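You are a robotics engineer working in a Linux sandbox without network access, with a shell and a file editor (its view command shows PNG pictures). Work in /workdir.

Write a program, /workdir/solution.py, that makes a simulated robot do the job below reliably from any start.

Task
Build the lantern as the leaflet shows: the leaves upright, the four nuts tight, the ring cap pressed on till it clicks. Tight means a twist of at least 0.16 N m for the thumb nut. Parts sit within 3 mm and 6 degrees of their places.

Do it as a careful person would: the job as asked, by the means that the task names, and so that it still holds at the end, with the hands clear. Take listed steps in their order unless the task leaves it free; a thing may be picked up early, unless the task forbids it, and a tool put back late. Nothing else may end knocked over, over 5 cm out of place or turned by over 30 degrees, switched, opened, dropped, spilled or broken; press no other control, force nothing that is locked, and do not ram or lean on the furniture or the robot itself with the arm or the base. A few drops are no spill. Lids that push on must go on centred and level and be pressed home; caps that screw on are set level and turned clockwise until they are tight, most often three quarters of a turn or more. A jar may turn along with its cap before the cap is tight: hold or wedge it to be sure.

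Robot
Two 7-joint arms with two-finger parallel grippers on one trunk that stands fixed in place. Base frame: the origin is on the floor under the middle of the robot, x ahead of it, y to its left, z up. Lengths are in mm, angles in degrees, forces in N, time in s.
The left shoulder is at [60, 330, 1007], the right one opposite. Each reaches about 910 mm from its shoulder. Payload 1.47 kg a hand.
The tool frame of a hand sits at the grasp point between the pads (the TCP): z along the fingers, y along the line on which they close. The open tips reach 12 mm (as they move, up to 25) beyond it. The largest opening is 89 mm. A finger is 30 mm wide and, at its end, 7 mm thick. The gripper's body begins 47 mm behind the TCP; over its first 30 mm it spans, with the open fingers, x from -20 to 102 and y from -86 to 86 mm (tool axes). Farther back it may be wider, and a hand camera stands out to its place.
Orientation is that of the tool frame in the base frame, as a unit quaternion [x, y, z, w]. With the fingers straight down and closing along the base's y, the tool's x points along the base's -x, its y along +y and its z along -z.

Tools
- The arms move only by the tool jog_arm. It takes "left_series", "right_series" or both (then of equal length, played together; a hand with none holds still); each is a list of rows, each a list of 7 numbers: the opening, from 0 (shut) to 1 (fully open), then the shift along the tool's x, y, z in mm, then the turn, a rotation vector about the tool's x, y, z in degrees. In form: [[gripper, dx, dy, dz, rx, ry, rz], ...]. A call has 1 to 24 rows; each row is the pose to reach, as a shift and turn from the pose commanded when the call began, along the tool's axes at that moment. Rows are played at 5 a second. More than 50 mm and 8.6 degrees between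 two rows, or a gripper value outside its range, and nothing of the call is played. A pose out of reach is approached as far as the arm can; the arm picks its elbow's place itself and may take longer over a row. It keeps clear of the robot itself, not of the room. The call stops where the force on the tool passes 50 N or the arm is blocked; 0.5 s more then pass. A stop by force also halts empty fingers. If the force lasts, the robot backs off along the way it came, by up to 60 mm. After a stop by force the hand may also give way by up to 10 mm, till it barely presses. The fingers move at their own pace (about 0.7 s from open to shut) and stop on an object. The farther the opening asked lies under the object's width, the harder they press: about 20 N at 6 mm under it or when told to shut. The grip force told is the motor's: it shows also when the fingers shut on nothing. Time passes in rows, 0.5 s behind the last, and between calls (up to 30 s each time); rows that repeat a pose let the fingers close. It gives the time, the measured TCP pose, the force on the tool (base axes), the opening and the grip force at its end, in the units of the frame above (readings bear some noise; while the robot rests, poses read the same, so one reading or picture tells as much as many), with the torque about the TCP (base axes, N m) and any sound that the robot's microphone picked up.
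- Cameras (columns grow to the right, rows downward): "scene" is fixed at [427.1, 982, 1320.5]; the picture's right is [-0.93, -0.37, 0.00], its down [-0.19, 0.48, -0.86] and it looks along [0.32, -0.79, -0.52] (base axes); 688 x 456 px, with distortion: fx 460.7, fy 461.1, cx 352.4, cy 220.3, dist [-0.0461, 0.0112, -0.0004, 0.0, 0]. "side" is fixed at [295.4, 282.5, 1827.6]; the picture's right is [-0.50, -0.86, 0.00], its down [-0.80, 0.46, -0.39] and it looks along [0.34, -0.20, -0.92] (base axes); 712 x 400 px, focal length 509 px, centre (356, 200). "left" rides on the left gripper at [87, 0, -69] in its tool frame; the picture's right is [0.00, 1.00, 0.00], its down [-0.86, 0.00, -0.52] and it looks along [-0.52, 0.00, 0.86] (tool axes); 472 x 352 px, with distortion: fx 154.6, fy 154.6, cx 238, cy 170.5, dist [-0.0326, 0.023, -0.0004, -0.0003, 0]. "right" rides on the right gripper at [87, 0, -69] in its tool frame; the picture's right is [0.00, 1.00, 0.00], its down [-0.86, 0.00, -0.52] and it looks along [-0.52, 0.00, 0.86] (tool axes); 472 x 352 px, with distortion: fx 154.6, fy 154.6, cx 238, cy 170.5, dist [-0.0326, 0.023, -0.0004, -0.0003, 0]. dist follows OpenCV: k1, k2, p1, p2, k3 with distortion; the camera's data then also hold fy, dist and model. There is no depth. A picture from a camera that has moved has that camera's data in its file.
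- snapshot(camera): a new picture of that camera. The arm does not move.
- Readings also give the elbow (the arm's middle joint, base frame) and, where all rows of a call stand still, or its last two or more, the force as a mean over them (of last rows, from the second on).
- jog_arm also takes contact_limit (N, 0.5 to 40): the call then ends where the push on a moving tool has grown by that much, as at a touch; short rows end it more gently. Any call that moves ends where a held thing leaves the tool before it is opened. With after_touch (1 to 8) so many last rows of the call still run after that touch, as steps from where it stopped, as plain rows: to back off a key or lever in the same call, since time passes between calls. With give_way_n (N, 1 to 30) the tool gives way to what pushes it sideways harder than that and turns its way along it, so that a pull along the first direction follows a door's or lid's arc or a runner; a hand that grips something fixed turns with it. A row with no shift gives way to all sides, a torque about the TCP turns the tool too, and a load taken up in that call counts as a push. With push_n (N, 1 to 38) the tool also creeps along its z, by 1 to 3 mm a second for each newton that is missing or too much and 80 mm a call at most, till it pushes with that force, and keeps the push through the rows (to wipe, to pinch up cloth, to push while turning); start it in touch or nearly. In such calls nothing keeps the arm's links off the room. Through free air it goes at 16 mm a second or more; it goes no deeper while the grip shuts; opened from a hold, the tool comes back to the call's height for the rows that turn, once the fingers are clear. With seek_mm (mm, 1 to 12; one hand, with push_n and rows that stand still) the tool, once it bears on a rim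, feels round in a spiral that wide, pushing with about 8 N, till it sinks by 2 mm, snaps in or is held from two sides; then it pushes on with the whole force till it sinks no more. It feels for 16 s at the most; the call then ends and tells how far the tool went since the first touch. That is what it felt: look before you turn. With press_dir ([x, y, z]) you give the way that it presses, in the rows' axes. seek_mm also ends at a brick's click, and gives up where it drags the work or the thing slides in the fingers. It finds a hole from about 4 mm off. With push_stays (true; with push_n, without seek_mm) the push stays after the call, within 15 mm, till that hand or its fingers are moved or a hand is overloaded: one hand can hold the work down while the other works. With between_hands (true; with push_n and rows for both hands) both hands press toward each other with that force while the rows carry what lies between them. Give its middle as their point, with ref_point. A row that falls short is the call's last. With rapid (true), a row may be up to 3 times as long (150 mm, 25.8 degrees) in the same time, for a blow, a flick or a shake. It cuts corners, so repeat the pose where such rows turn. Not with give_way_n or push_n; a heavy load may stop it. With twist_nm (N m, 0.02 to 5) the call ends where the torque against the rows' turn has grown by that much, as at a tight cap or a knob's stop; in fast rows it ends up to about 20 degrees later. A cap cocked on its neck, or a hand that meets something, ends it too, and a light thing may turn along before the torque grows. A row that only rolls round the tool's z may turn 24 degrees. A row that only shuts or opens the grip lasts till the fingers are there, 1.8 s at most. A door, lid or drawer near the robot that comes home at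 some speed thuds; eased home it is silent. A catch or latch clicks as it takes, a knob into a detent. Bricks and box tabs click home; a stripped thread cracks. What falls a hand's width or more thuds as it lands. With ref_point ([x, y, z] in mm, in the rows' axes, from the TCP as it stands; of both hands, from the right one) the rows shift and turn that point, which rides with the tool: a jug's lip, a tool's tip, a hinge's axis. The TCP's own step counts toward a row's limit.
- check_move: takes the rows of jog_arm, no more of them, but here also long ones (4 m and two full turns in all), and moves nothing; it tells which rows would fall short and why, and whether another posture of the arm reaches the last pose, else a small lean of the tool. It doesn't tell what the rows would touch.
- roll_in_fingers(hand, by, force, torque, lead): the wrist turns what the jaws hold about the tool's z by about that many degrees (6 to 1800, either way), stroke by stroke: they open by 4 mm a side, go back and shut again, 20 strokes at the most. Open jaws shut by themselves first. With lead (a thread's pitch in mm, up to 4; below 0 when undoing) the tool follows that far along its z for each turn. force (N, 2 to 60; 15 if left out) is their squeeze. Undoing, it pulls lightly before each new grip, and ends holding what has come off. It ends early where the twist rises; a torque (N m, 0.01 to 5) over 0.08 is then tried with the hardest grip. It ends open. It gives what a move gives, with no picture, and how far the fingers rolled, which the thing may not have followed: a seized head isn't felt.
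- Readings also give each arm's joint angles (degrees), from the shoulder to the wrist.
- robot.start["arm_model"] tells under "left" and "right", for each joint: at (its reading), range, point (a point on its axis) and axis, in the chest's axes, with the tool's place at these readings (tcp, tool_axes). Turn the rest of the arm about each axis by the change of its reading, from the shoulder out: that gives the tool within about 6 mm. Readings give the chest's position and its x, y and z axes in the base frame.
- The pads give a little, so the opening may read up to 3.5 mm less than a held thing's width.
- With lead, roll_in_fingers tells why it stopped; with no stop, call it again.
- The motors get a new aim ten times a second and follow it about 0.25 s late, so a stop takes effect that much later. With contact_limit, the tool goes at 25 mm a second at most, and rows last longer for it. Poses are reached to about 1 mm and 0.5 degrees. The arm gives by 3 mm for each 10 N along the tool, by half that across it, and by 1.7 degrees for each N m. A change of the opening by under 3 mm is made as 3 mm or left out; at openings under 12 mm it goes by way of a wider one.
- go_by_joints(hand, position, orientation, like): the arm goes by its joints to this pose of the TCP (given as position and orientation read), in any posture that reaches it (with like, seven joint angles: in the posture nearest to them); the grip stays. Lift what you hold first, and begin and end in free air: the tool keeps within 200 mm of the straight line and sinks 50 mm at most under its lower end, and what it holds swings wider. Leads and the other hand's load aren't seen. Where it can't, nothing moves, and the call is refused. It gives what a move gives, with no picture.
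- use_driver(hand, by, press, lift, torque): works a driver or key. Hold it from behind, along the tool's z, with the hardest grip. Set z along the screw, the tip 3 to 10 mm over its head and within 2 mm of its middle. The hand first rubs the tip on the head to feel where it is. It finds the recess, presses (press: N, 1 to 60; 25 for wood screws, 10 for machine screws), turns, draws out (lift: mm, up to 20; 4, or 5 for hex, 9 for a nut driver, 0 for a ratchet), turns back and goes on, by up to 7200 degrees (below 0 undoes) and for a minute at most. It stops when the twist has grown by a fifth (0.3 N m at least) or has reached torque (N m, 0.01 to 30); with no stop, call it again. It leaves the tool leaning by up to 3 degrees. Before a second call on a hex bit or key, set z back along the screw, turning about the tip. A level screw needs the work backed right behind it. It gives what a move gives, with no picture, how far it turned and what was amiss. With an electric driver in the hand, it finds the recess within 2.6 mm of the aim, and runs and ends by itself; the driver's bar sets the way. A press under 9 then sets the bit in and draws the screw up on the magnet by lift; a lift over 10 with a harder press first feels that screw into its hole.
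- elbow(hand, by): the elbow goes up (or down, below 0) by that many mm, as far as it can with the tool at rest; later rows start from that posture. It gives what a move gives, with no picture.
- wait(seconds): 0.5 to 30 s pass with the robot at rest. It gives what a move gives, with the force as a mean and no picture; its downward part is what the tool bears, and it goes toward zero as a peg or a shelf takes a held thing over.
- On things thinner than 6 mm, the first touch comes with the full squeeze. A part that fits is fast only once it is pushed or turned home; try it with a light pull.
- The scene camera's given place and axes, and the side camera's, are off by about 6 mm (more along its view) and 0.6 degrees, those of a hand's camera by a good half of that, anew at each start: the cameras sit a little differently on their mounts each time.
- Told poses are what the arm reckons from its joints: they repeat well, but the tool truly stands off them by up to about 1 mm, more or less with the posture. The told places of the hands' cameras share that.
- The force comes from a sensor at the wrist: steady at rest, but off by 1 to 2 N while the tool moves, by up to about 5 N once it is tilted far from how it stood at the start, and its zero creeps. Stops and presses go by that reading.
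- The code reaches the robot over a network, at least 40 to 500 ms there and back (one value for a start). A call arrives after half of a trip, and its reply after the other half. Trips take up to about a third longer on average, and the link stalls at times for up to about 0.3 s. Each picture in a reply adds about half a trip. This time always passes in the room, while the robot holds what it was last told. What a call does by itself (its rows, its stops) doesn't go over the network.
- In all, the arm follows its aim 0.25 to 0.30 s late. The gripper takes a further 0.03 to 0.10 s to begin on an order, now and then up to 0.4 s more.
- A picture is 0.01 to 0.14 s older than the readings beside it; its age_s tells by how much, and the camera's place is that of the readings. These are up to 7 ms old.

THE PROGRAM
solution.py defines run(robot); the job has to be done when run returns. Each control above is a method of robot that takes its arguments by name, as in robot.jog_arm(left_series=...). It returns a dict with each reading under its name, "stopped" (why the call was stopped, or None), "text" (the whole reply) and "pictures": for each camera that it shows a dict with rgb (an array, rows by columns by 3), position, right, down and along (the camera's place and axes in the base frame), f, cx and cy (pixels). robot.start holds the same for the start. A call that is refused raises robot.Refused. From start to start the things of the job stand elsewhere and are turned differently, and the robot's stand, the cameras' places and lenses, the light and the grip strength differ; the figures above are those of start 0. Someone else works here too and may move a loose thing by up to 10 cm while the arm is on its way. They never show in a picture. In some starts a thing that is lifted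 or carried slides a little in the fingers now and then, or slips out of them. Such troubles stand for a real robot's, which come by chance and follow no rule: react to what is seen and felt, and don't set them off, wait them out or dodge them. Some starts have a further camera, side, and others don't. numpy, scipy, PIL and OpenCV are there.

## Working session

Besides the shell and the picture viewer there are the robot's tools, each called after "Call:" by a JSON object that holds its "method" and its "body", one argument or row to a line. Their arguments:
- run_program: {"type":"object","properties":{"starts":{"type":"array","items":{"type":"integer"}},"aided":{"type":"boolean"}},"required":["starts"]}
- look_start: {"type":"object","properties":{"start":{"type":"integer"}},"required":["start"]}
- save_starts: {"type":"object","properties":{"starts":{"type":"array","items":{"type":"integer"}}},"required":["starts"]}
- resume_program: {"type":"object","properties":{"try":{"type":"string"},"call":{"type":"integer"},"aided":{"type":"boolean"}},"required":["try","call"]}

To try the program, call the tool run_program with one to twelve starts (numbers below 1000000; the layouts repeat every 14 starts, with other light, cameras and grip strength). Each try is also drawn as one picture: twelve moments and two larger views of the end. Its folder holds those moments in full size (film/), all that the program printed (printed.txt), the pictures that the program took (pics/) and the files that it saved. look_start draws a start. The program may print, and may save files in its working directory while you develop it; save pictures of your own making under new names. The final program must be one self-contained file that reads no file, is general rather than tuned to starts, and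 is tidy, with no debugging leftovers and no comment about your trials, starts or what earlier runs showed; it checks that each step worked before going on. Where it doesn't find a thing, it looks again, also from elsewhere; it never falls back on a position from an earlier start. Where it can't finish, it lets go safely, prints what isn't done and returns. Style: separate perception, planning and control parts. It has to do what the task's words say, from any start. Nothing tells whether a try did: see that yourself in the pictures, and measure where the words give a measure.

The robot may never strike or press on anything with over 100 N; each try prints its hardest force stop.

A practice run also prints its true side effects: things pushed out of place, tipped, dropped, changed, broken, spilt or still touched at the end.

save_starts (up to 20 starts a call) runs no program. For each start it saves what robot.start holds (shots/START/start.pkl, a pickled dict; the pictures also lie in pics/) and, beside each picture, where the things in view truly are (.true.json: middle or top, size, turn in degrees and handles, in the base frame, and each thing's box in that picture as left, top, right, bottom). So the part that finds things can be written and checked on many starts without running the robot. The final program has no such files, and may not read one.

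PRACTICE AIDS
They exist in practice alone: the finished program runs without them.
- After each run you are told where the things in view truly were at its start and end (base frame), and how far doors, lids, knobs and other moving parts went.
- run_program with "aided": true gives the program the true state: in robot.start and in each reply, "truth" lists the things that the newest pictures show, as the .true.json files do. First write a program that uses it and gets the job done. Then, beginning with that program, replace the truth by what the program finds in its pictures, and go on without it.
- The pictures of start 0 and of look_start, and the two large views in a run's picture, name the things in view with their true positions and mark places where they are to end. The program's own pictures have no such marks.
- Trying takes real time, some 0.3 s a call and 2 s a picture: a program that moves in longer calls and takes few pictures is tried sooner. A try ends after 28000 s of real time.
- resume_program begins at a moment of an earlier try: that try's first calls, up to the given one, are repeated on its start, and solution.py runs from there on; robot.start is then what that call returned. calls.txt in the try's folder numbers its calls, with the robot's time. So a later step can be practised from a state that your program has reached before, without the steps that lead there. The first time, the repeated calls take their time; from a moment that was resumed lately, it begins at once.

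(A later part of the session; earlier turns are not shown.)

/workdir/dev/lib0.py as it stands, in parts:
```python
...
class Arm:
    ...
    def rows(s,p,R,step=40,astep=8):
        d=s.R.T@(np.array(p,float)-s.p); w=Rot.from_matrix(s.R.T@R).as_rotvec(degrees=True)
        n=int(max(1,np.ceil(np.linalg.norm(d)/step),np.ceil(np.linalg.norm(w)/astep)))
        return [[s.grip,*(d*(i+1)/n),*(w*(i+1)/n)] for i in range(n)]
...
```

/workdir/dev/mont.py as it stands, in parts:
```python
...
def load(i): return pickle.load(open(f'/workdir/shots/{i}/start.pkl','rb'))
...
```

View /workdir/view/a.png

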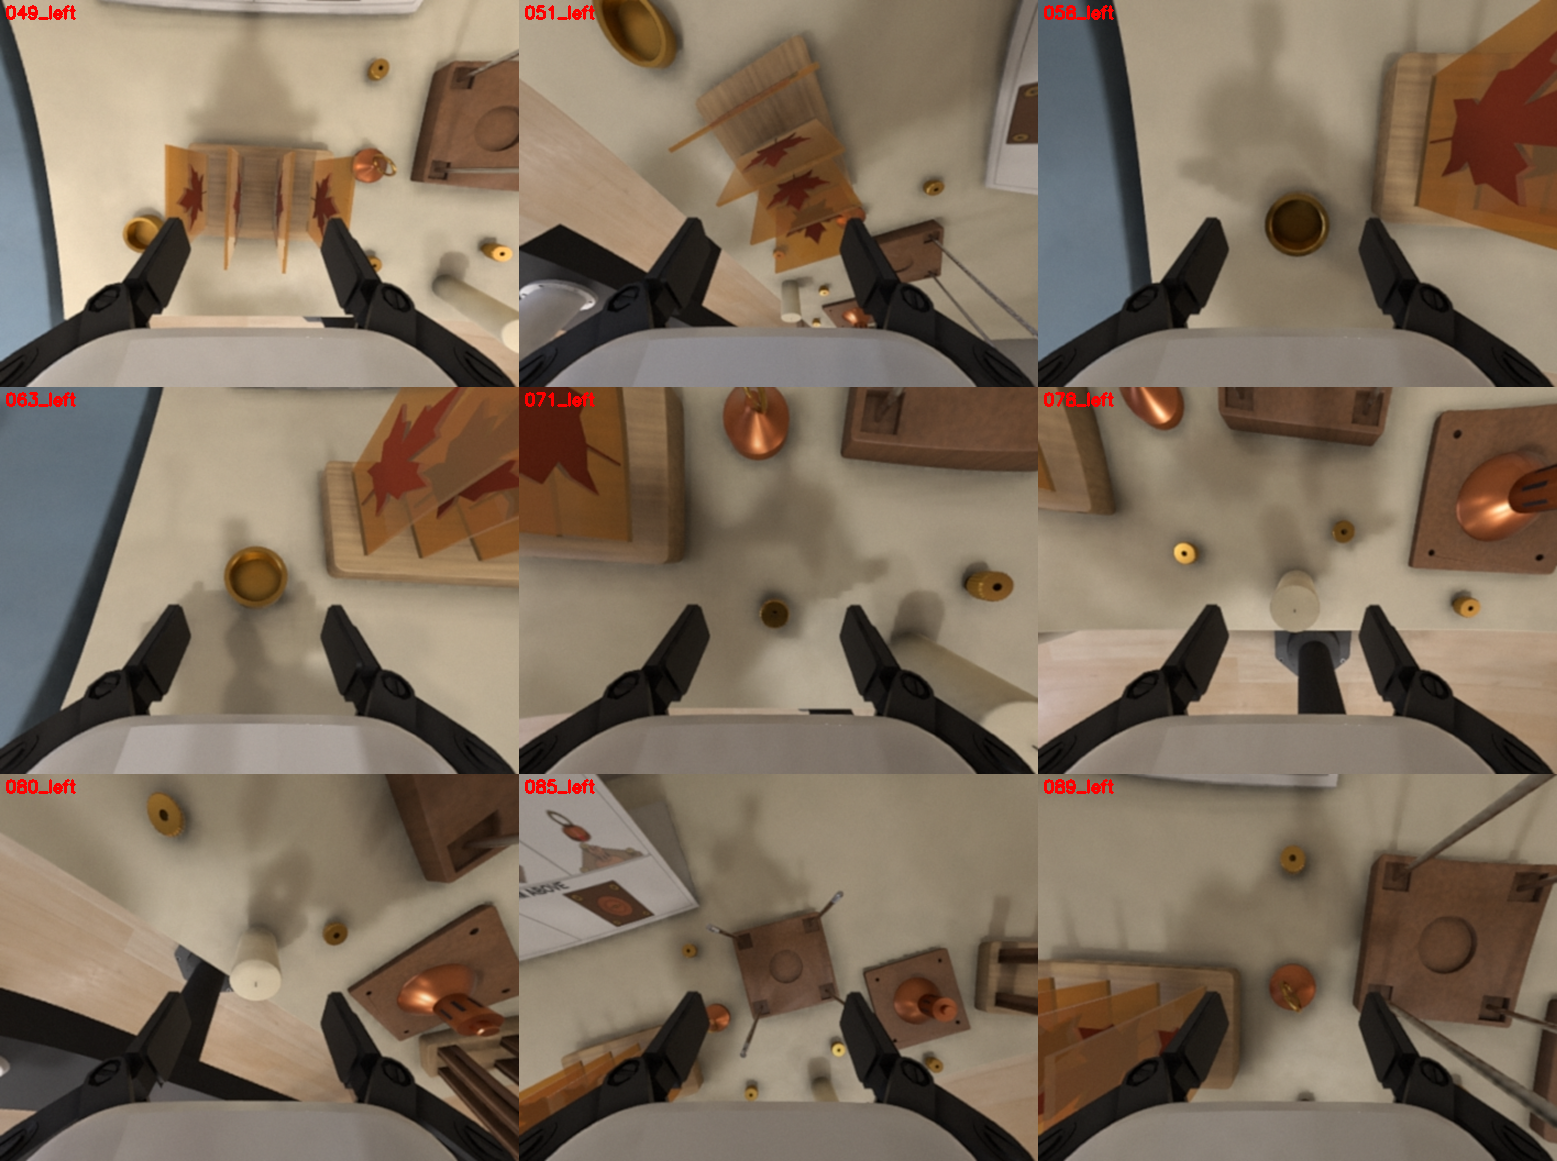

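View /workdir/view/b.png

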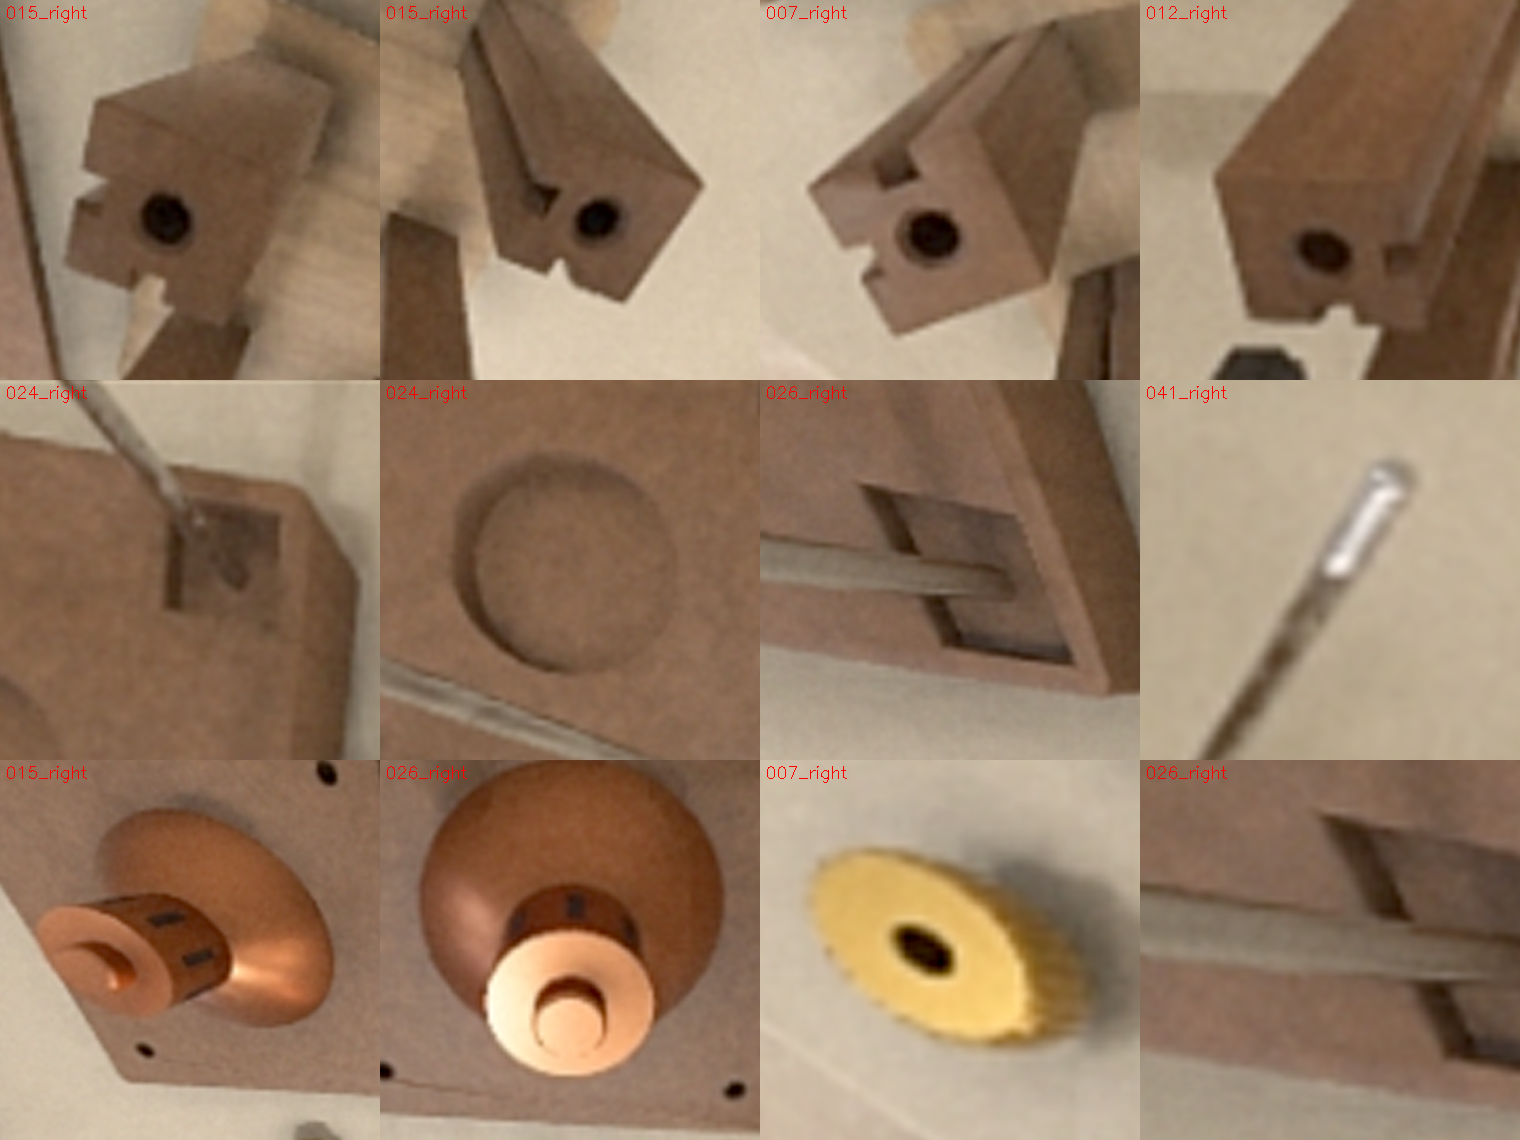

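```bash
cd /workdir; mkdir -p src; cat > src/00_head.py <<'EOF'
"""Builds the leaf lantern with two arms.

Parts of this file: frames, the kit's shapes, perception, planning, control, the job.
Lengths are in mm, angles in degrees, forces in N. A pose is a 4 x 4 matrix.
"""
import itertools

import cv2
import numpy as np
from scipy import ndimage
from scipy.spatial.transform import Rotation

# ======================================================================================
# Frames
# ======================================================================================

UP = np.array([0.0, 0.0, 1.0])


def pose(position=(0, 0, 0), rotation=None):
    T = np.eye(4)
    T[:3, 3] = position
    if rotation is not None:
        T[:3, :3] = rotation
    return T


def turn(vector):
    """Rotation matrix of a rotation vector."""
    return cv2.Rodrigues(np.radians(np.asarray(vector, float)))[0]


def turn_vector(R):
    return Rotation.from_matrix(R[:3, :3]).as_rotvec(degrees=True)


def upright(x, y, z, yaw=0.0):
    return pose((x, y, z), turn((0, 0, yaw)))


def inverse(T):
    return pose(-T[:3, :3].T @ T[:3, 3], T[:3, :3].T)


def apply(T, points):
    return np.asarray(points, float) @ T[:3, :3].T + T[:3, 3]


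def shifted(T, shift):
    """T moved by a shift that is given in the frame that T is told in."""
    return pose(T[:3, 3] + np.asarray(shift, float), T[:3, :3])


def raised(T, height):
    return shifted(T, (0, 0, height))


def yaw_of(T):
    return float(np.degrees(np.arctan2(T[1, 0], T[0, 0])))


def lean_of(T):
    return float(np.degrees(np.arccos(np.clip(T[2, 2], -1, 1))))


def wrap(angle, period=360.0):
    return (angle + period / 2) % period - period / 2


def unit(v):
    return v / np.maximum(np.linalg.norm(v, axis=-1, keepdims=True), 1e-9)


def direction(heading):
    return np.array([np.cos(np.radians(heading)), np.sin(np.radians(heading)), 0.0])


def distance(A, B):
    return float(np.linalg.norm(A[:3, 3] - B[:3, 3]))


def tool_pose(position, heading, tilt=0.0):
    """Fingers down, the camera on the side of `heading`, the finger tips swung that way by `tilt`."""
    return pose(position, turn((0, 0, heading)) @ turn((0, -tilt, 0)) @ np.diag([1.0, -1.0, -1.0]))

EOF
cat > dev/vis1.py <<'EOF'
class Box:
    def __init__(self, centre, half, contour=True):
        self.centre, self.half, self.contour = np.array(centre, float), np.array(half, float), contour

    def blocks(self, points, eye, grow):
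        half = np.maximum(self.half + grow, 0.05)
        start, step = points - self.centre, eye - points
        step = np.where(np.abs(step) < 1e-9, 1e-9, step)
        a, b = (-half - start) / step, (half - start) / step
        return np.maximum(np.minimum(a, b).max(1), 0) < np.minimum(np.maximum(a, b).min(1), 1)

    def outline(self, eye, pitch, counts=None):
        rel = eye - self.centre
        out = []
        for k in range(3):
            i, j = (k + 1) % 3, (k + 2) % 3
            if self.half[k] < 3: continue
            for si, sj in itertools.product((-1, 1), repeat=2):
                if (si * rel[i] > self.half[i]) == (sj * rel[j] > self.half[j]):
                    continue
                a = self.centre.copy(); a[i] += si * self.half[i]; a[j] += sj * self.half[j]
                along = np.eye(3)[k] * self.half[k]
                out.append(line_samples(a - along, a + along, pitch, a - self.centre))
        return out


def line_samples(a, b, pitch, outward):
    length = np.linalg.norm(b - a)
    n = int(np.clip(round(length / pitch), 2, 24))
    s = ((np.arange(n) + 1) / (n + 1))[:, None]
    return np.hstack([a + s * (b - a), np.tile((b - a) / length, (n, 1)), np.tile(outward, (n, 1))])


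def circle_samples(centre, r, pitch):
    n = int(np.clip(round(2 * np.pi * r / pitch), 12, 40))
    t = np.arange(n) * 2 * np.pi / n
    radial = np.stack([np.cos(t), np.sin(t), 0 * t], 1)
    return np.hstack([centre + r * radial, np.cross(UP, radial), radial])


class Cone:
    def __init__(self, z0, r0, z1, r1, x=0.0, y=0.0, contour=True, rims=True):
        self.z0, self.r0, self.z1, self.r1, self.axis = z0, r0, z1, r1, np.array([x, y, 0.0])
        self.contour, self.rims = contour, rims

    def blocks(self, points, eye, grow):
        start, step = points - self.axis, eye - points
        dz = np.where(np.abs(step[:, 2]) < 1e-9, 1e-9, step[:, 2])
        a, b = (self.z0 - grow - start[:, 2]) / dz, (self.z1 + grow - start[:, 2]) / dz
        lo, hi = np.maximum(np.minimum(a, b), 0), np.minimum(np.maximum(a, b), 1)
        slope = (self.r1 - self.r0) / (self.z1 - self.z0)
        r, dr = self.r0 + grow + slope * (start[:, 2] - self.z0), slope * dz
        A = (step[:, :2] ** 2).sum(1) - dr ** 2
        B = (start[:, :2] * step[:, :2]).sum(1) - r * dr
        C = (start[:, :2] ** 2).sum(1) - r ** 2
        mid = np.clip(-B / np.maximum(A, 1e-9), lo, hi)
        return (lo < hi) & (np.min([A * t * t + 2 * B * t + C for t in (lo, mid, hi)], 0) < 0)

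    def outline(self, eye, pitch):
        rel = eye - self.axis
        slope = (self.r1 - self.r0) / (self.z1 - self.z0)
        reach = self.r0 + slope * (rel[2] - self.z0)
        out = []
        for z, r, face_seen in ((self.z0, self.r0, rel[2] < self.z0), (self.z1, self.r1, rel[2] > self.z1)):
            if not self.rims: break
            s = circle_samples(self.axis + z * UP, r, pitch)
            out.append(s[(s[:, 6:] @ rel > reach) != face_seen])
        d = np.hypot(rel[0], rel[1])
        if d > abs(reach) and self.z1 - self.z0 > 6:
            for sign in (-1, 1):
                t = np.arctan2(rel[1], rel[0]) + sign * np.arccos(reach / d)
                radial = np.array([np.cos(t), np.sin(t), 0])
                out.append(line_samples(self.axis + self.r0 * radial + self.z0 * UP,
                                        self.axis + self.r1 * radial + self.z1 * UP, pitch, radial))
        return out
EOF
cat > dev/geo.py <<'EOF'
import sys,pickle
exec(open('/workdir/src/00_head.py').read())
from scipy.optimize import least_squares
np.set_printoptions(precision=2,suppress=True,linewidth=200)
class V:
    def __init__(s,side,pic,w=88):
        s.side=side; s.rgb=pic['rgb']; s.img=cv2.GaussianBlur(pic['rgb'].astype(np.float32),(0,0),0.5); s.w=w
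        R=np.array([pic['right'],pic['down'],pic['along']]).T; u,_,v=np.linalg.svd(R); s.T=pose(pic['position'],u@v)
        s.f=np.array([pic['f'],pic.get('fy',pic['f'])]); s.c=np.array([pic['cx'],pic['cy']]); s.k=np.array(pic.get('dist',[0]*5))
    def proj(s,X,T=None,dc=(0,0),df=1):
        T=s.T if T is None else T
        Y=(X-T[:3,3])@T[:3,:3]; x=Y[:,:2]/np.maximum(Y[:,2:],1); r=(x*x).sum(1,keepdims=True); k=s.k
        xy=x[:,:1]*x[:,1:]
        d=x*(1+r*(k[0]+r*(k[1]+r*k[4])))+np.hstack([2*k[2]*xy+k[3]*(r+2*x[:,:1]**2),k[2]*(r+2*x[:,1:]**2)+2*k[3]*xy])
        return d*s.f*df+s.c+dc
def ortho(v,T,frame,half,z,scale,dc=(0,0)):
    n=int(2*half*scale); g=(np.arange(n)+.5)/scale-half
    X,Y=np.meshgrid(g,-g); P=apply(frame,np.stack([X.ravel(),Y.ravel(),np.full(n*n,z)],1))
    uv=v.proj(P,T,dc).astype(np.float32).reshape(n,n,2)
    return cv2.remap(v.rgb,uv,None,cv2.INTER_CUBIC)
EOF
cat > /tmp/t.py <<'EOF'
exec(open('/workdir/dev/geo.py').read())
log=pickle.load(open('runs/003_start0/log.pkl','rb'))
for l in log[:3]+log[20:22]:
    v=V(l[0],l[4]); print(inverse(pose(l[1],l[2]))@v.T, l[4]['age_s'])
g=np.max([l[4]['rgb'].mean(2) for l in log if l[0]=='right'],0); h=np.max([l[4]['rgb'].mean(2) for l in log if l[0]=='left'],0)
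cv2.imwrite('view/a.png',np.hstack([g,h]).astype(np.uint8))
EOF
python3 /tmp/t.py
```

```text
[[  0.    -0.86  -0.52  86.31]
 [  1.    -0.     0.    -0.72]
 [ -0.    -0.52   0.86 -69.35]
 [  0.     0.     0.     1.  ]] 0.041
[[  0.    -0.86  -0.52  87.28]
 [  1.     0.     0.    -0.96]
 [ -0.    -0.52   0.86 -69.58]
 [  0.     0.     0.     1.  ]] 0.035
[[  0.    -0.86  -0.52  86.19]
 [  1.     0.    -0.     0.02]
 [  0.    -0.52   0.86 -69.26]
 [  0.     0.     0.     1.  ]] 0.036
[[ -0.    -0.86  -0.52  86.7 ]
 [  1.     0.    -0.    -0.48]
 [  0.    -0.52   0.86 -68.71]
 [  0.     0.     0.     1.  ]] 0.045
[[ -0.    -0.86  -0.52  86.65]
 [  1.     0.    -0.    -0.32]
 [  0.    -0.52   0.86 -68.66]
 [  0.     0.     0.     1.  ]] 0.032
```

```bash
cd /workdir; sed -n '4,40p' runs/002_start0/printed.txt | cut -c1-400
```

```text
t: 1.7
left_position: [365.2, 140.6, 1079.3]
left_orientation: [-0.001, 1.0, 0.0, 0.0]
left_contact_force: [-0.2, -0.1, 0.1]
left_moment: [0.01, -0.03, -0.01]
left_grip_width: 88.8
left_gripper_force: 0.1
left_joint angles: [61.3, -25.6, -23.0, 120.9, -9.8, 83.0, -138.4]
left_elbow: [38.2, 413.0, 1292.0]
right_position: [519.9, -289.6, 1000.8]
right_orientation: [-0.001, 1.0, 0.001, -0.001]
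right_contact_force: [-0.3, 0.3, -0.2]
right_moment: [-0.03, -0.03, 0.0]
right_grip_width: 88.8
right_gripper_force: 0.0
right_joint angles: [90.4, -16.9, -78.0, 113.7, -17.4, 70.9, -161.3]
right_elbow: [112.0, -404.1, 1290.1]
right joints allow a turn about the tool's z of: [340.0, -40.0]
chest position: [-0.2, 0.1, 1007.0]
chest axes: [[1.0, 0.0, 0.0], [0.0, 1.0, -0.0001], [0.0, 0.0001, 1.0]] [] 0.7595031261444092
taken ['stopped', 'text', 'taken', 'truth', 'pictures'] 0.5722594261169434
t: 3.2
left_position: [365.2, 140.6, 1079.3]
left_orientation: [-0.001, 1.0, 0.0, 0.0]
left_contact_force: [0.0, -0.1, 0.0]
left_moment: [0.02, 0.01, 0.0]
left_grip_width: 88.8
left_gripper_force: 0.0
left_joint angles: [61.3, -25.6, -23.1, 120.9, -9.8, 83.0, -138.4]
left_elbow: [38.2, 413.0, 1292.0]
right_position: [590.0, -291.0, 919.4]
right_orientation: [0.0, 1.0, 0.0, -0.001]
right_contact_force: [0.0, 0.0, 0.1]
right_moment: [0.0, 0.01, -0.01]
right_grip_width: 88.8
right_gripper_force: 0.1
right_joint angles: [126.8, -30.9, -112.1, 105.5, -31.4, 65.5, -154.2]
```

```bash
cd /workdir; cat > dev/geo2.py <<'EOF'
exec(open('/workdir/dev/geo.py').read()); exec(open('/workdir/dev/vis1.py').read())
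MOUNT=pose((87,0,-69),np.array([[0,1,0],[-0.8554,0,-0.518],[-0.518,0,0.8554]]).T)
def tip(w): return 12+np.sqrt(55**2-(35.465-(88.8-w)/2)**2)-42.04
def gripper(w):
    t=tip(w); out=[Box((0,0,-110),(38,52,63))]
    for s in (-1,1):
        out+=[Box((0,s*(w/2+5),t-20),(15,5,20)),Box((0,s*(w/2+15),t-52),(17,19,18)),Box((0,s*(w/4+45),-70),(20,w/4+25,30))]
    return out
D=dict(bh=22.,bs=77.,rod=57.,rr=3.,rt=9.,rs=77.,hole=57.,hr=3.5,c0=40.,c1=17.,cz=33.,ch=60.,stud=7.,ph=12.,phr=3.7,nr=12.,nz=5.,nh=3.,dr=27.,car=21.,caz=70.,cpr=25.,cpz=8.,pw=49.5,rec=28.)
def shapes(D):
    g=type('g',(),D); C=list(itertools.product((-1,1),repeat=2))
    return {
 'base':([Box((0,0,g.bh/2),(g.bs,g.bs,g.bh/2))]+[Cone(g.bh+10,g.rr,140,g.rr,a*g.rod,b*g.rod,rims=False) for a,b in C],[]),
 'roof':([Box((0,0,g.rt/2),(g.rs,g.rs,g.rt/2)),Cone(g.rt,g.c0,g.cz,g.c1),Cone(g.cz,g.c1,g.ch,g.c1),Cone(g.ch,g.stud,68,g.stud)],[((a*g.hole,b*g.hole,g.rt),g.hr) for a,b in C]),
 'post':([Box((0,0,68.5),(g.ph,g.ph,56.5))],[((0,0,124.),g.phr)]),
 'nut':([Cone(g.nz,g.nr,15,g.nr)],[((0,0,15),g.nh)]),
 'dish':([Cone(0,g.dr,20,g.dr)],[]),
 'candle':([Cone(0,g.car,g.caz,g.car)],[]),
 'cap':([Cone(0,g.cpr,g.cpz,g.cpr),Cone(g.cpz,g.cpr,24,6,contour=False)],[]),
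 'pane':([Box((0,0,65.5),(g.pw,1.5,53.5))],[]),
    }
def samples(sh,eye,pitch):
    out=[s for so in sh[0] if so.contour for s in so.outline(eye,pitch)]
    out+=[circle_samples(np.array(c),r,pitch) for c,r in sh[1]]
    return np.vstack(out)
def expm(d): return pose(d[:3],turn(d[3:]))
def search(v,uv,n,rng):
    s=np.arange(-rng-1.5,rng+1.51,0.5); t=np.stack([-n[:,1],n[:,0]],1); prof=0
    for o in (-1,0,1):
        P=(uv[:,None]+n[:,None]*s[None,:,None]+o*t[:,None]).astype(np.float32)
        prof=prof+cv2.remap(v.img,P,None,cv2.INTER_LINEAR,borderMode=cv2.BORDER_REPLICATE)/3
    g=np.linalg.norm(prof[:,4:]-prof[:,:-4],axis=2); s=s[2:-2]
    pk=(g[:,1:-1]>=g[:,:-2])&(g[:,1:-1]>g[:,2:])
    sc=np.where(pk,g[:,1:-1]*np.exp(-0.5*(s[1:-1]/rng)**2),0); i=sc.argmax(1)+1; r=np.arange(len(i))
    a,b,c=g[r,i-1],g[r,i],g[r,i+1]
    return s[i]+0.25*(a-c)/np.minimum(a-2*b+c,-1e-6),np.where(sc.max(1)>0,b,0)
EOF
cat > dev/measure.py <<'EOF'
exec(open('/workdir/dev/geo2.py').read())
log=pickle.load(open('runs/003_start0/log.pkl','rb'))
views=[V(l[0],l[4]) for l in log]
B=[('base',777,70,740,174),('roof',638,-131,740,-93),('post',597,-260,746,68),('post',572,-321,746,68),('post',665,-288,746,68),('post',641,-349,746,68),('nut',860,219,740,0),('nut',581,206,740,0),('nut',605,32,740,0),('dish',630,553,740,0),('candle',540,83,740,0),('cap',732,220,740,0)]+[('pane',697-3*i,452-48*i,746,-3) for i in range(4)]
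keys=list(D); 
x0=np.r_[np.zeros(12),np.zeros(6),np.array([[b[1],b[2],b[4],0] for b in B],float).ravel(),[D[k] for k in keys]]
nb=len(B)
def unpack(x):
    cal={'left':expm(x[:6]),'right':expm(x[6:12])}; intr={'left':x[12:15],'right':x[15:18]}
    P=[upright(x[18+4*i],x[19+4*i],B[i][3],x[20+4*i])@pose((0,0,0),turn((x[21+4*i],0,0))) for i in range(nb)]
    return cal,intr,P,shapes(dict(zip(keys,x[18+4*nb:])))
sig=np.r_[[4,4,4,.4,.4,.4]*2,[1,1,1]*2,np.array([[1,1,1,1 if b[0]=='pane' else .001] for b in B]).ravel(),[3]*len(keys)]
x=x0.copy()
for rng in (6,4,3,2,2,1.5,1.5):
    cal,intr,P,S=unpack(x); rows=[];res=[];W=[];dbg=[];tag=[]
    pert=[unpack(x+np.eye(len(x))[j]*1e-3) for j in range(len(x))]
    for vi,v in enumerate(views):
        T=v.T@cal[v.side]; eye=T[:3,3]; tool=v.T@inverse(MOUNT); dd=[]
        pj=lambda X,T=T,I=intr[v.side]: v.proj(X,T,I[:2],1+I[2]/100)
        for i,b in enumerate(B):
            e=apply(inverse(P[i]),eye); 
            if np.linalg.norm(e)>420: continue
            pitch=np.linalg.norm(e)/154*3; s=samples(S[b[0]],e,pitch); X=apply(P[i],s[:,:3])
            uv=pj(X); ok=((X-eye)@T[:3,2]>20)&(uv[:,0]>8)&(uv[:,0]<464)&(uv[:,1]>8)&(uv[:,1]<344)
            for j,c in enumerate(B):
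                I=inverse(P[j]); Y=apply(I,X); E=apply(I,eye)
                for so in S[c[0]][0]: ok&=~so.blocks(Y,E,(-0.4 if b[0]!='post' else -1.2) if i==j else 2)
            I=inverse(tool)
            for so in gripper(88.8): ok&=~so.blocks(apply(I,X),apply(I,eye),3)
            if ok.sum()<4: continue
            t=unit(pj(apply(P[i],s[:,:3]+s[:,3:6]))-uv); n=np.stack([-t[:,1],t[:,0]],1)
            off,g=search(v,uv[ok],n[ok],rng); J=np.zeros((ok.sum(),len(x)))
            for j in list(range(18))+list(range(18+4*i,22+4*i))+list(range(18+4*nb,len(x))):
                c2,i2,P2,S2=pert[j]; s2=samples(S2[b[0]],e,pitch) if j>=18+4*nb else s
                if s2.shape!=s.shape or (j>=18+4*nb and np.array_equal(s2,s)): continue
                J[:,j]=((pj(apply(P2[i],s2[ok,:3]),v.T@c2[v.side],i2[v.side])-uv[ok])*n[ok]).sum(1)/1e-3
            J[np.abs(J)>100]=0
            rows.append(J);res.append(off);W.append(np.clip(g/50,0,1)**2*(g>10)); dd.append((uv[ok],off,g)); tag+=[(vi,i)]*len(off)
        dbg.append(dd)
    J=np.vstack(rows); r=np.concatenate(res); W=np.concatenate(W); d=np.zeros(len(x))
    for k in range(6):
        w=W/(1+((r-J@d)/(rng/4))**2)/0.5**2
        d=np.linalg.solve(J.T@(J*w[:,None])+np.diag(sig**-2),J.T@(w*r)+(x0-x)/sig**2)
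    x+=d; e=r-J@d; print(rng,len(r),np.median(np.abs(e[W>.5])))
print(x[:6],x[6:12],x[12:18]); print(x[18:18+4*nb].reshape(-1,4)); print({k:round(float(a),2) for k,a in zip(keys,x[18+4*nb:])})
pickle.dump((x,unpack(x)[:3]),open('/tmp/x.pkl','wb'))
ims=[]
for vi in (1,9,14,18,26,35):
    im=cv2.resize(views[vi].rgb[:,:,::-1],None,fx=2,fy=2,interpolation=cv2.INTER_CUBIC)[:560,100:860].copy()
    for uv,off,g in dbg[vi]:
        for p,o,gg in zip(uv,off,g): cv2.circle(im,(int((p[0]*2+.5-100)*16),int((p[1]*2+.5)*16)),12,(0,255,0) if abs(o)<.6 and gg>10 else (0,0,255),-1,cv2.LINE_AA,4)
    ims.append(im)
cv2.imwrite('view/a.png',np.vstack([np.hstack(ims[k:k+2]) for k in (0,2,4)]))
EOF
time python3 dev/measure.py
```

```text
6 12958 0.385285175165095
4 12846 0.2816786567063257
3 12943 0.2523850071197528
2 11798 0.21861405224115327
2 12966 0.21952884008234896
1.5 12968 0.2093362770292029
1.5 12972 0.20829201531114003
[ 4.3   2.19  4.14 -0.14 -0.03 -0.12] [ 0.05 -1.59 -4.29 -0.25 -0.04 -0.47] [-0.79 -0.35 -0.23 -0.46 -0.18  0.09]
[[ 776.97   69.47  174.09   -0.  ]
 [ 637.06 -130.97  -92.88    0.  ]
 [ 596.18 -260.01   67.86   -0.  ]
 [ 571.17 -321.06   67.73   -0.  ]
 [ 664.45 -288.18   66.6    -0.  ]
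 [ 639.53 -349.21   67.42    0.  ]
 [ 859.69  219.18    0.     -0.  ]
 [ 581.36  206.36    0.     -0.  ]
 [ 604.55   31.97    0.      0.  ]
 [ 629.44  549.84   -0.     -0.  ]
 [ 539.68   83.51   -0.      0.  ]
 [ 731.37  220.25   -0.     -0.  ]
 [ 696.12  452.89   -3.5     0.88]
 [ 693.63  404.88   -3.42    0.68]
 [ 690.45  353.42   -3.36   -1.05]
 [ 687.81  309.85   -3.43    1.01]]
{'bh': 20.94, 'bs': 76.71, 'rod': 57.96, 'rr': 2.53, 'rt': 9.38, 'rs': 76.79, 'hole': 58.02, 'hr': 3.35, 'c0': 43.0, 'c1': 17.86, 'cz': 31.97, 'ch': 60.05, 'stud': 7.98, 'ph': 11.65, 'phr': 3.44, 'nr': 11.28, 'nz': 4.49, 'nh': 2.84, 'dr': 24.15, 'car': 20.38, 'caz': 70.02, 'cpr': 24.89, 'cpz': 8.71, 'pw': 49.21, 'rec': 28.0}
real	0m24.628s
user	0m25.591s
sys	0m0.324s
```

View /workdir/view/a.png

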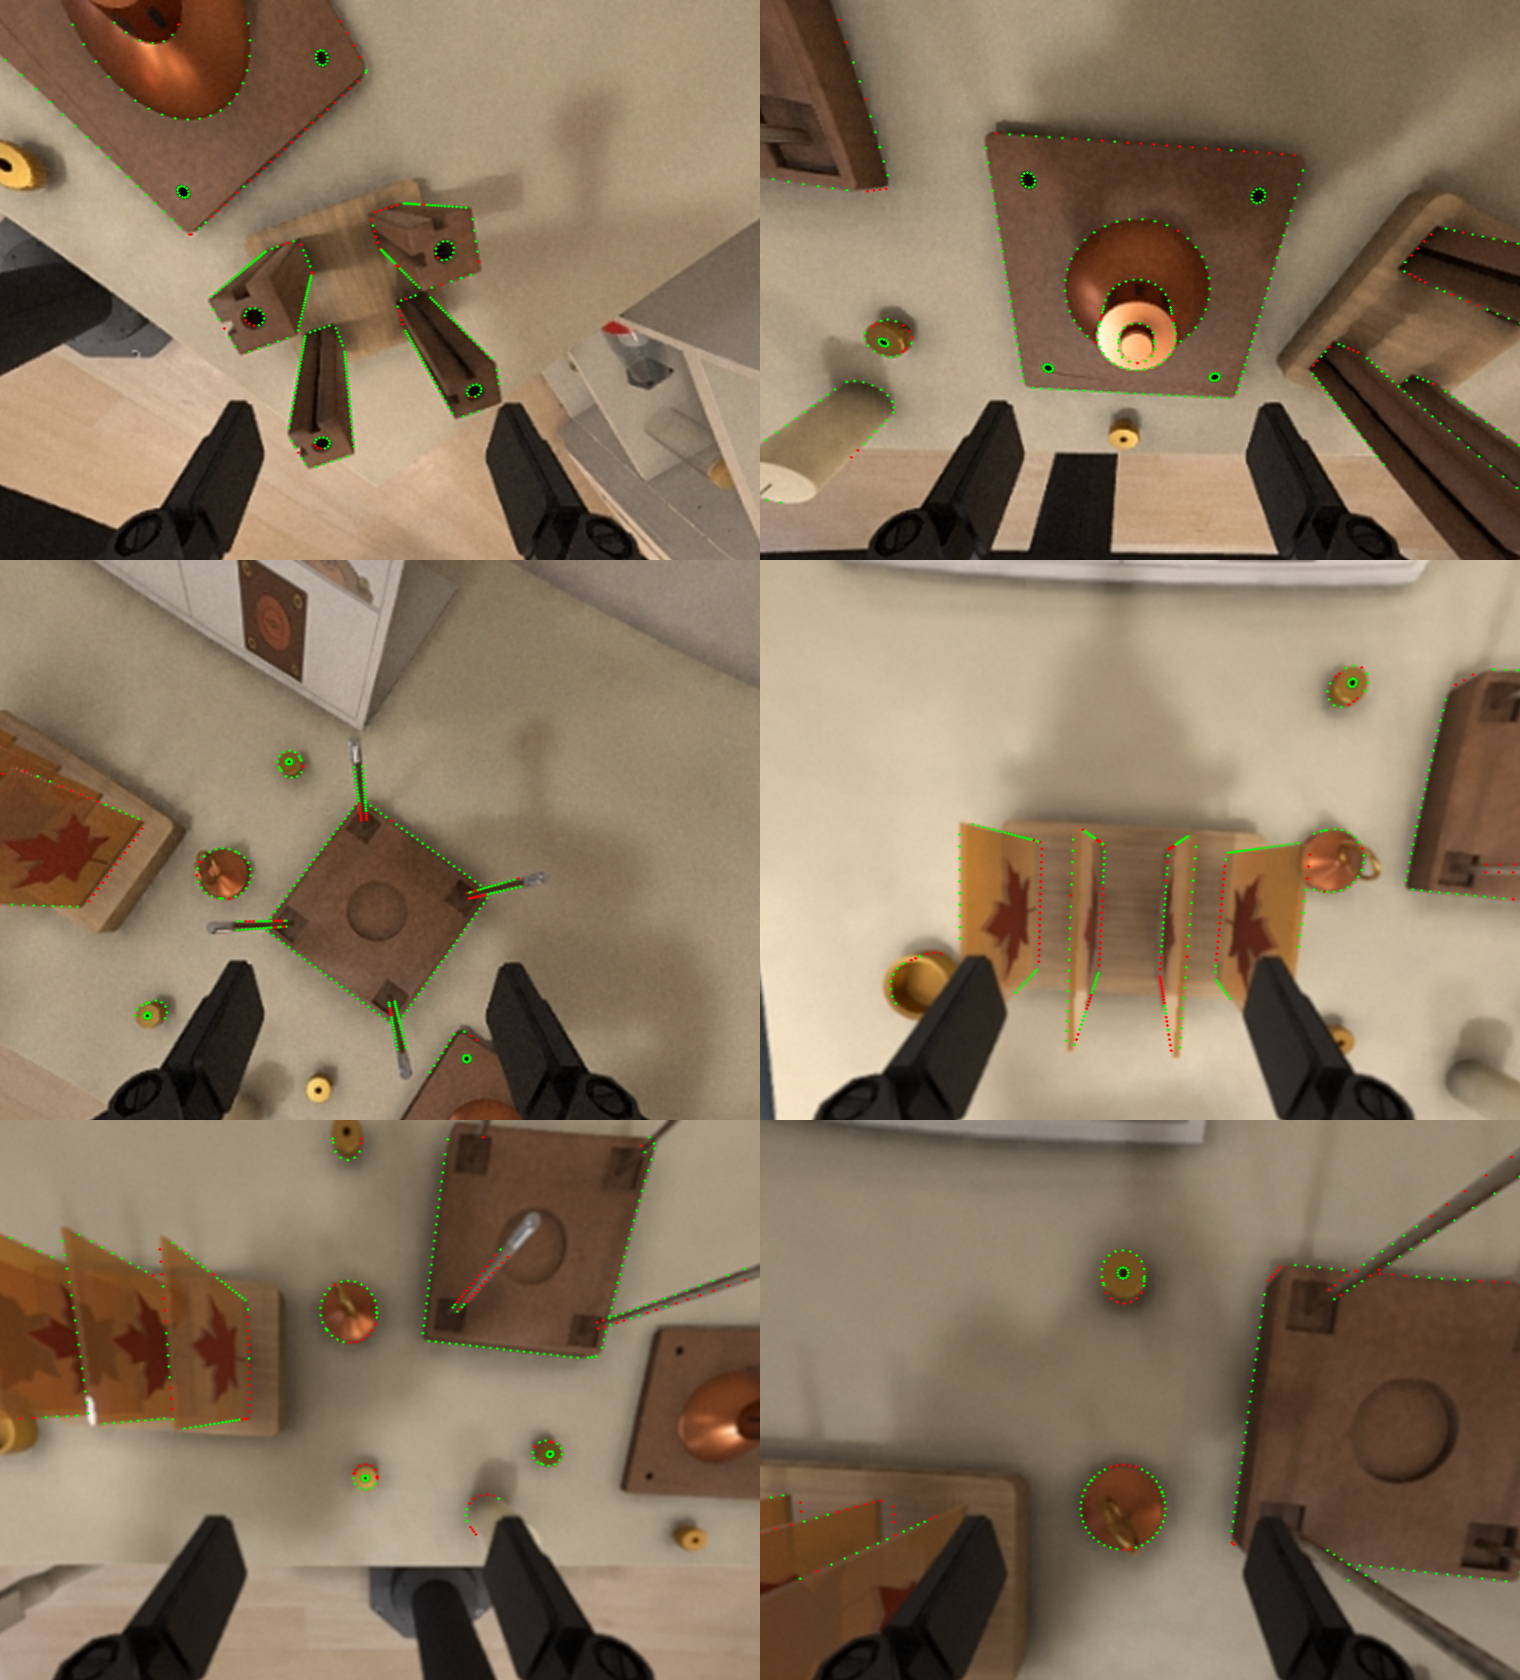

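```bash
cd /workdir
cat > dev/ctl1.py <<'EOF'
FULL_OPENING = 88.8
def heading_of(T):
    return float(np.degrees(np.arctan2(T[0, 1], -T[1, 1])))
LOG=open('log.txt','w')
def log(*a): print(*a,file=LOG,flush=True)
np.set_printoptions(precision=2,suppress=True,linewidth=220)
class Chain:
    def __init__(self, start, side):
        model = start["arm_model"][side]
        chest = pose(start["chest position"], np.array(start["chest axes"]).T)
        self.zero = np.array(model["at"])
        self.low, self.high = np.array(model["range"]).T
        self.points = apply(chest, model["point"])
        self.axes = unit(np.array(model["axis"]) @ chest[:3, :3].T)
        self.tool = chest @ pose(model["tcp"], np.array(model["tool_axes"]).T)
        self.shoulder = self.points[0]
    def forward(self, angles):
        T, points, axes = np.eye(4), [], []
        for point, axis, change in zip(self.points, self.axes, angles - self.zero):
            points.append(apply(T, point)); axes.append(T[:3, :3] @ axis)
            R = turn(axis * change); T = T @ pose(point - R @ point, R)
        return T @ self.tool, np.array(points), np.array(axes)
    def bearing(self, T):
        d = T[:3, 3] - self.shoulder
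        return float(np.degrees(np.arctan2(d[1], d[0])))
    def posture(self, goal):
        sense = self.axes[0][2]; bearing = self.bearing(goal)
        q = np.array([sense * bearing, 15, 0, 100, 0, 55, -sense * wrap(heading_of(goal) - bearing)])
        for _ in range(40):
            T, points, axes = self.forward(q)
            miss = np.r_[(goal[:3, 3] - T[:3, 3]) / 300, np.radians(turn_vector(goal[:3, :3] @ T[:3, :3].T))]
            J = np.vstack([np.cross(axes, T[:3, 3] - points).T / 300, axes.T]); J[:, 2] = 0
            step = J.T @ np.linalg.solve(J @ J.T + 1e-3 * np.eye(6), miss)
            q = np.clip(q + np.degrees(step) / max(1, np.abs(step).max() / 0.3), self.low + 2, self.high - 2)
        return q
class Hand:
    def __init__(self, robot, side):
        self.robot, self.side = robot, side
        self.chain = Chain(robot.start, side)
        self.read(robot.start); self.aim = self.at.copy(); self.opening = FULL_OPENING
    def read(self, reply):
        get = lambda name: reply[self.side + "_" + name]
        self.at = pose(get("position"), Rotation.from_quat(get("orientation")).as_matrix())
        self.force, self.moment = np.array(get("contact_force")), np.array(get("moment"))
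        self.width, self.squeeze, self.joints = get("grip_width"), get("gripper_force"), np.array(get("joint angles"))
        self.reply = reply
        return reply
    def show(self,tag=''):
        extra=[l for l in self.reply['text'].split('\n') if not l.startswith(('left_','right_','t:','chest','left joints','right joints'))]
        log(tag,self.side[0],'t',self.reply['t'],self.at[:3,3],'d',self.at[:3,3]-self.aim[:3,3],turn_vector(self.at[:3,:3]@self.aim[:3,:3].T),'F',self.force,'M',self.moment,'w',self.width,self.squeeze,*extra)
    def path(self, A, B, step=45.0, swing=8.0):
        ha, hb = (self.chain.bearing(T) + wrap(heading_of(T) - self.chain.bearing(T)) for T in (A, B))
        rest_a, rest_b = turn((0, 0, -ha)) @ A[:3, :3], turn((0, 0, -hb)) @ B[:3, :3]
        rest = turn_vector(rest_a.T @ rest_b)
        n = int(max(1, np.ceil(distance(A, B) / step), np.ceil(np.hypot(hb - ha, np.linalg.norm(rest)) / swing)))
        return [pose(A[:3, 3] + s * (B[:3, 3] - A[:3, 3]), turn((0, 0, ha + s * (hb - ha))) @ rest_a @ turn(s * rest))
                for s in np.arange(1, n + 1) / n]
    def play(self, poses, **options):
        for first in range(0, len(poses), 20):
            chunk, back = poses[first:first + 20], inverse(self.aim)
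            rows = [[min(1.0,self.opening / FULL_OPENING), *(back @ T)[:3, 3].tolist(), *turn_vector(back @ T).tolist()] for T in chunk]
            reply = self.read(self.robot.jog_arm(**{self.side + "_series": rows}, **options))
            self.aim = chunk[-1]
            if reply["stopped"] or 'push_n' in options:
                self.aim = self.at.copy()
                break
        return reply
    def move(self, *goals, step=45.0, settle=0, **options):
        poses = [self.aim]
        for goal in goals: poses += self.path(poses[-1], goal, step)
        return self.play(poses[1:] + poses[-1:] * settle, **options)
    def grip(self, opening):
        self.opening = opening
        return self.play([self.aim])
    def wait(self,s=0.5): return self.read(self.robot.wait(seconds=s))
    def swing_to(self, goal):
        self.read(self.robot.go_by_joints(hand=self.side, position=goal[:3, 3].tolist(),
                  orientation=Rotation.from_matrix(goal[:3, :3]).as_quat().tolist(), like=self.chain.posture(goal).tolist()))
        self.aim = goal
EOF
cat src/00_head.py dev/ctl1.py > solution.py; cat >> solution.py <<'EOF'
import pickle
SURVEY={'right':[(540,-400,970,-25,25),(640,-330,960,45,10),(720,-180,970,10,30),(600,-130,960,-50,10),(540,-20,970,30,25)],
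        'left':[(540,590,970,25,25),(640,450,960,-45,10),(700,300,970,-10,25),(600,220,960,50,10),(680,80,970,-25,30)]}
def run(robot):
    H={s:Hand(robot,s) for s in ('left','right')}; data=[]
    for s,y in (('left',400),('right',-400)):
        try: H[s].swing_to(tool_pose((430,y,1050),0))
        except robot.Refused as e: log('refused',e); return
        H[s].wait(); H[s].show()
    for s in H:
        h=H[s]
        for x,y,z,hd,t in SURVEY[s]:
            h.move(tool_pose((x,y,z),hd,t),settle=1); h.show(); log(h.joints)
            data.append((s,robot.snapshot(camera=s)['pictures'][s]))
        h.move(tool_pose((430,400 if s=='left' else -400,1050),0)); h.wait(); h.show()
    data.append(('scene',robot.snapshot(camera='scene')['pictures']['scene']))
    pickle.dump(data,open('survey.pkl','wb'))
EOF
```

```text
(no output)
```

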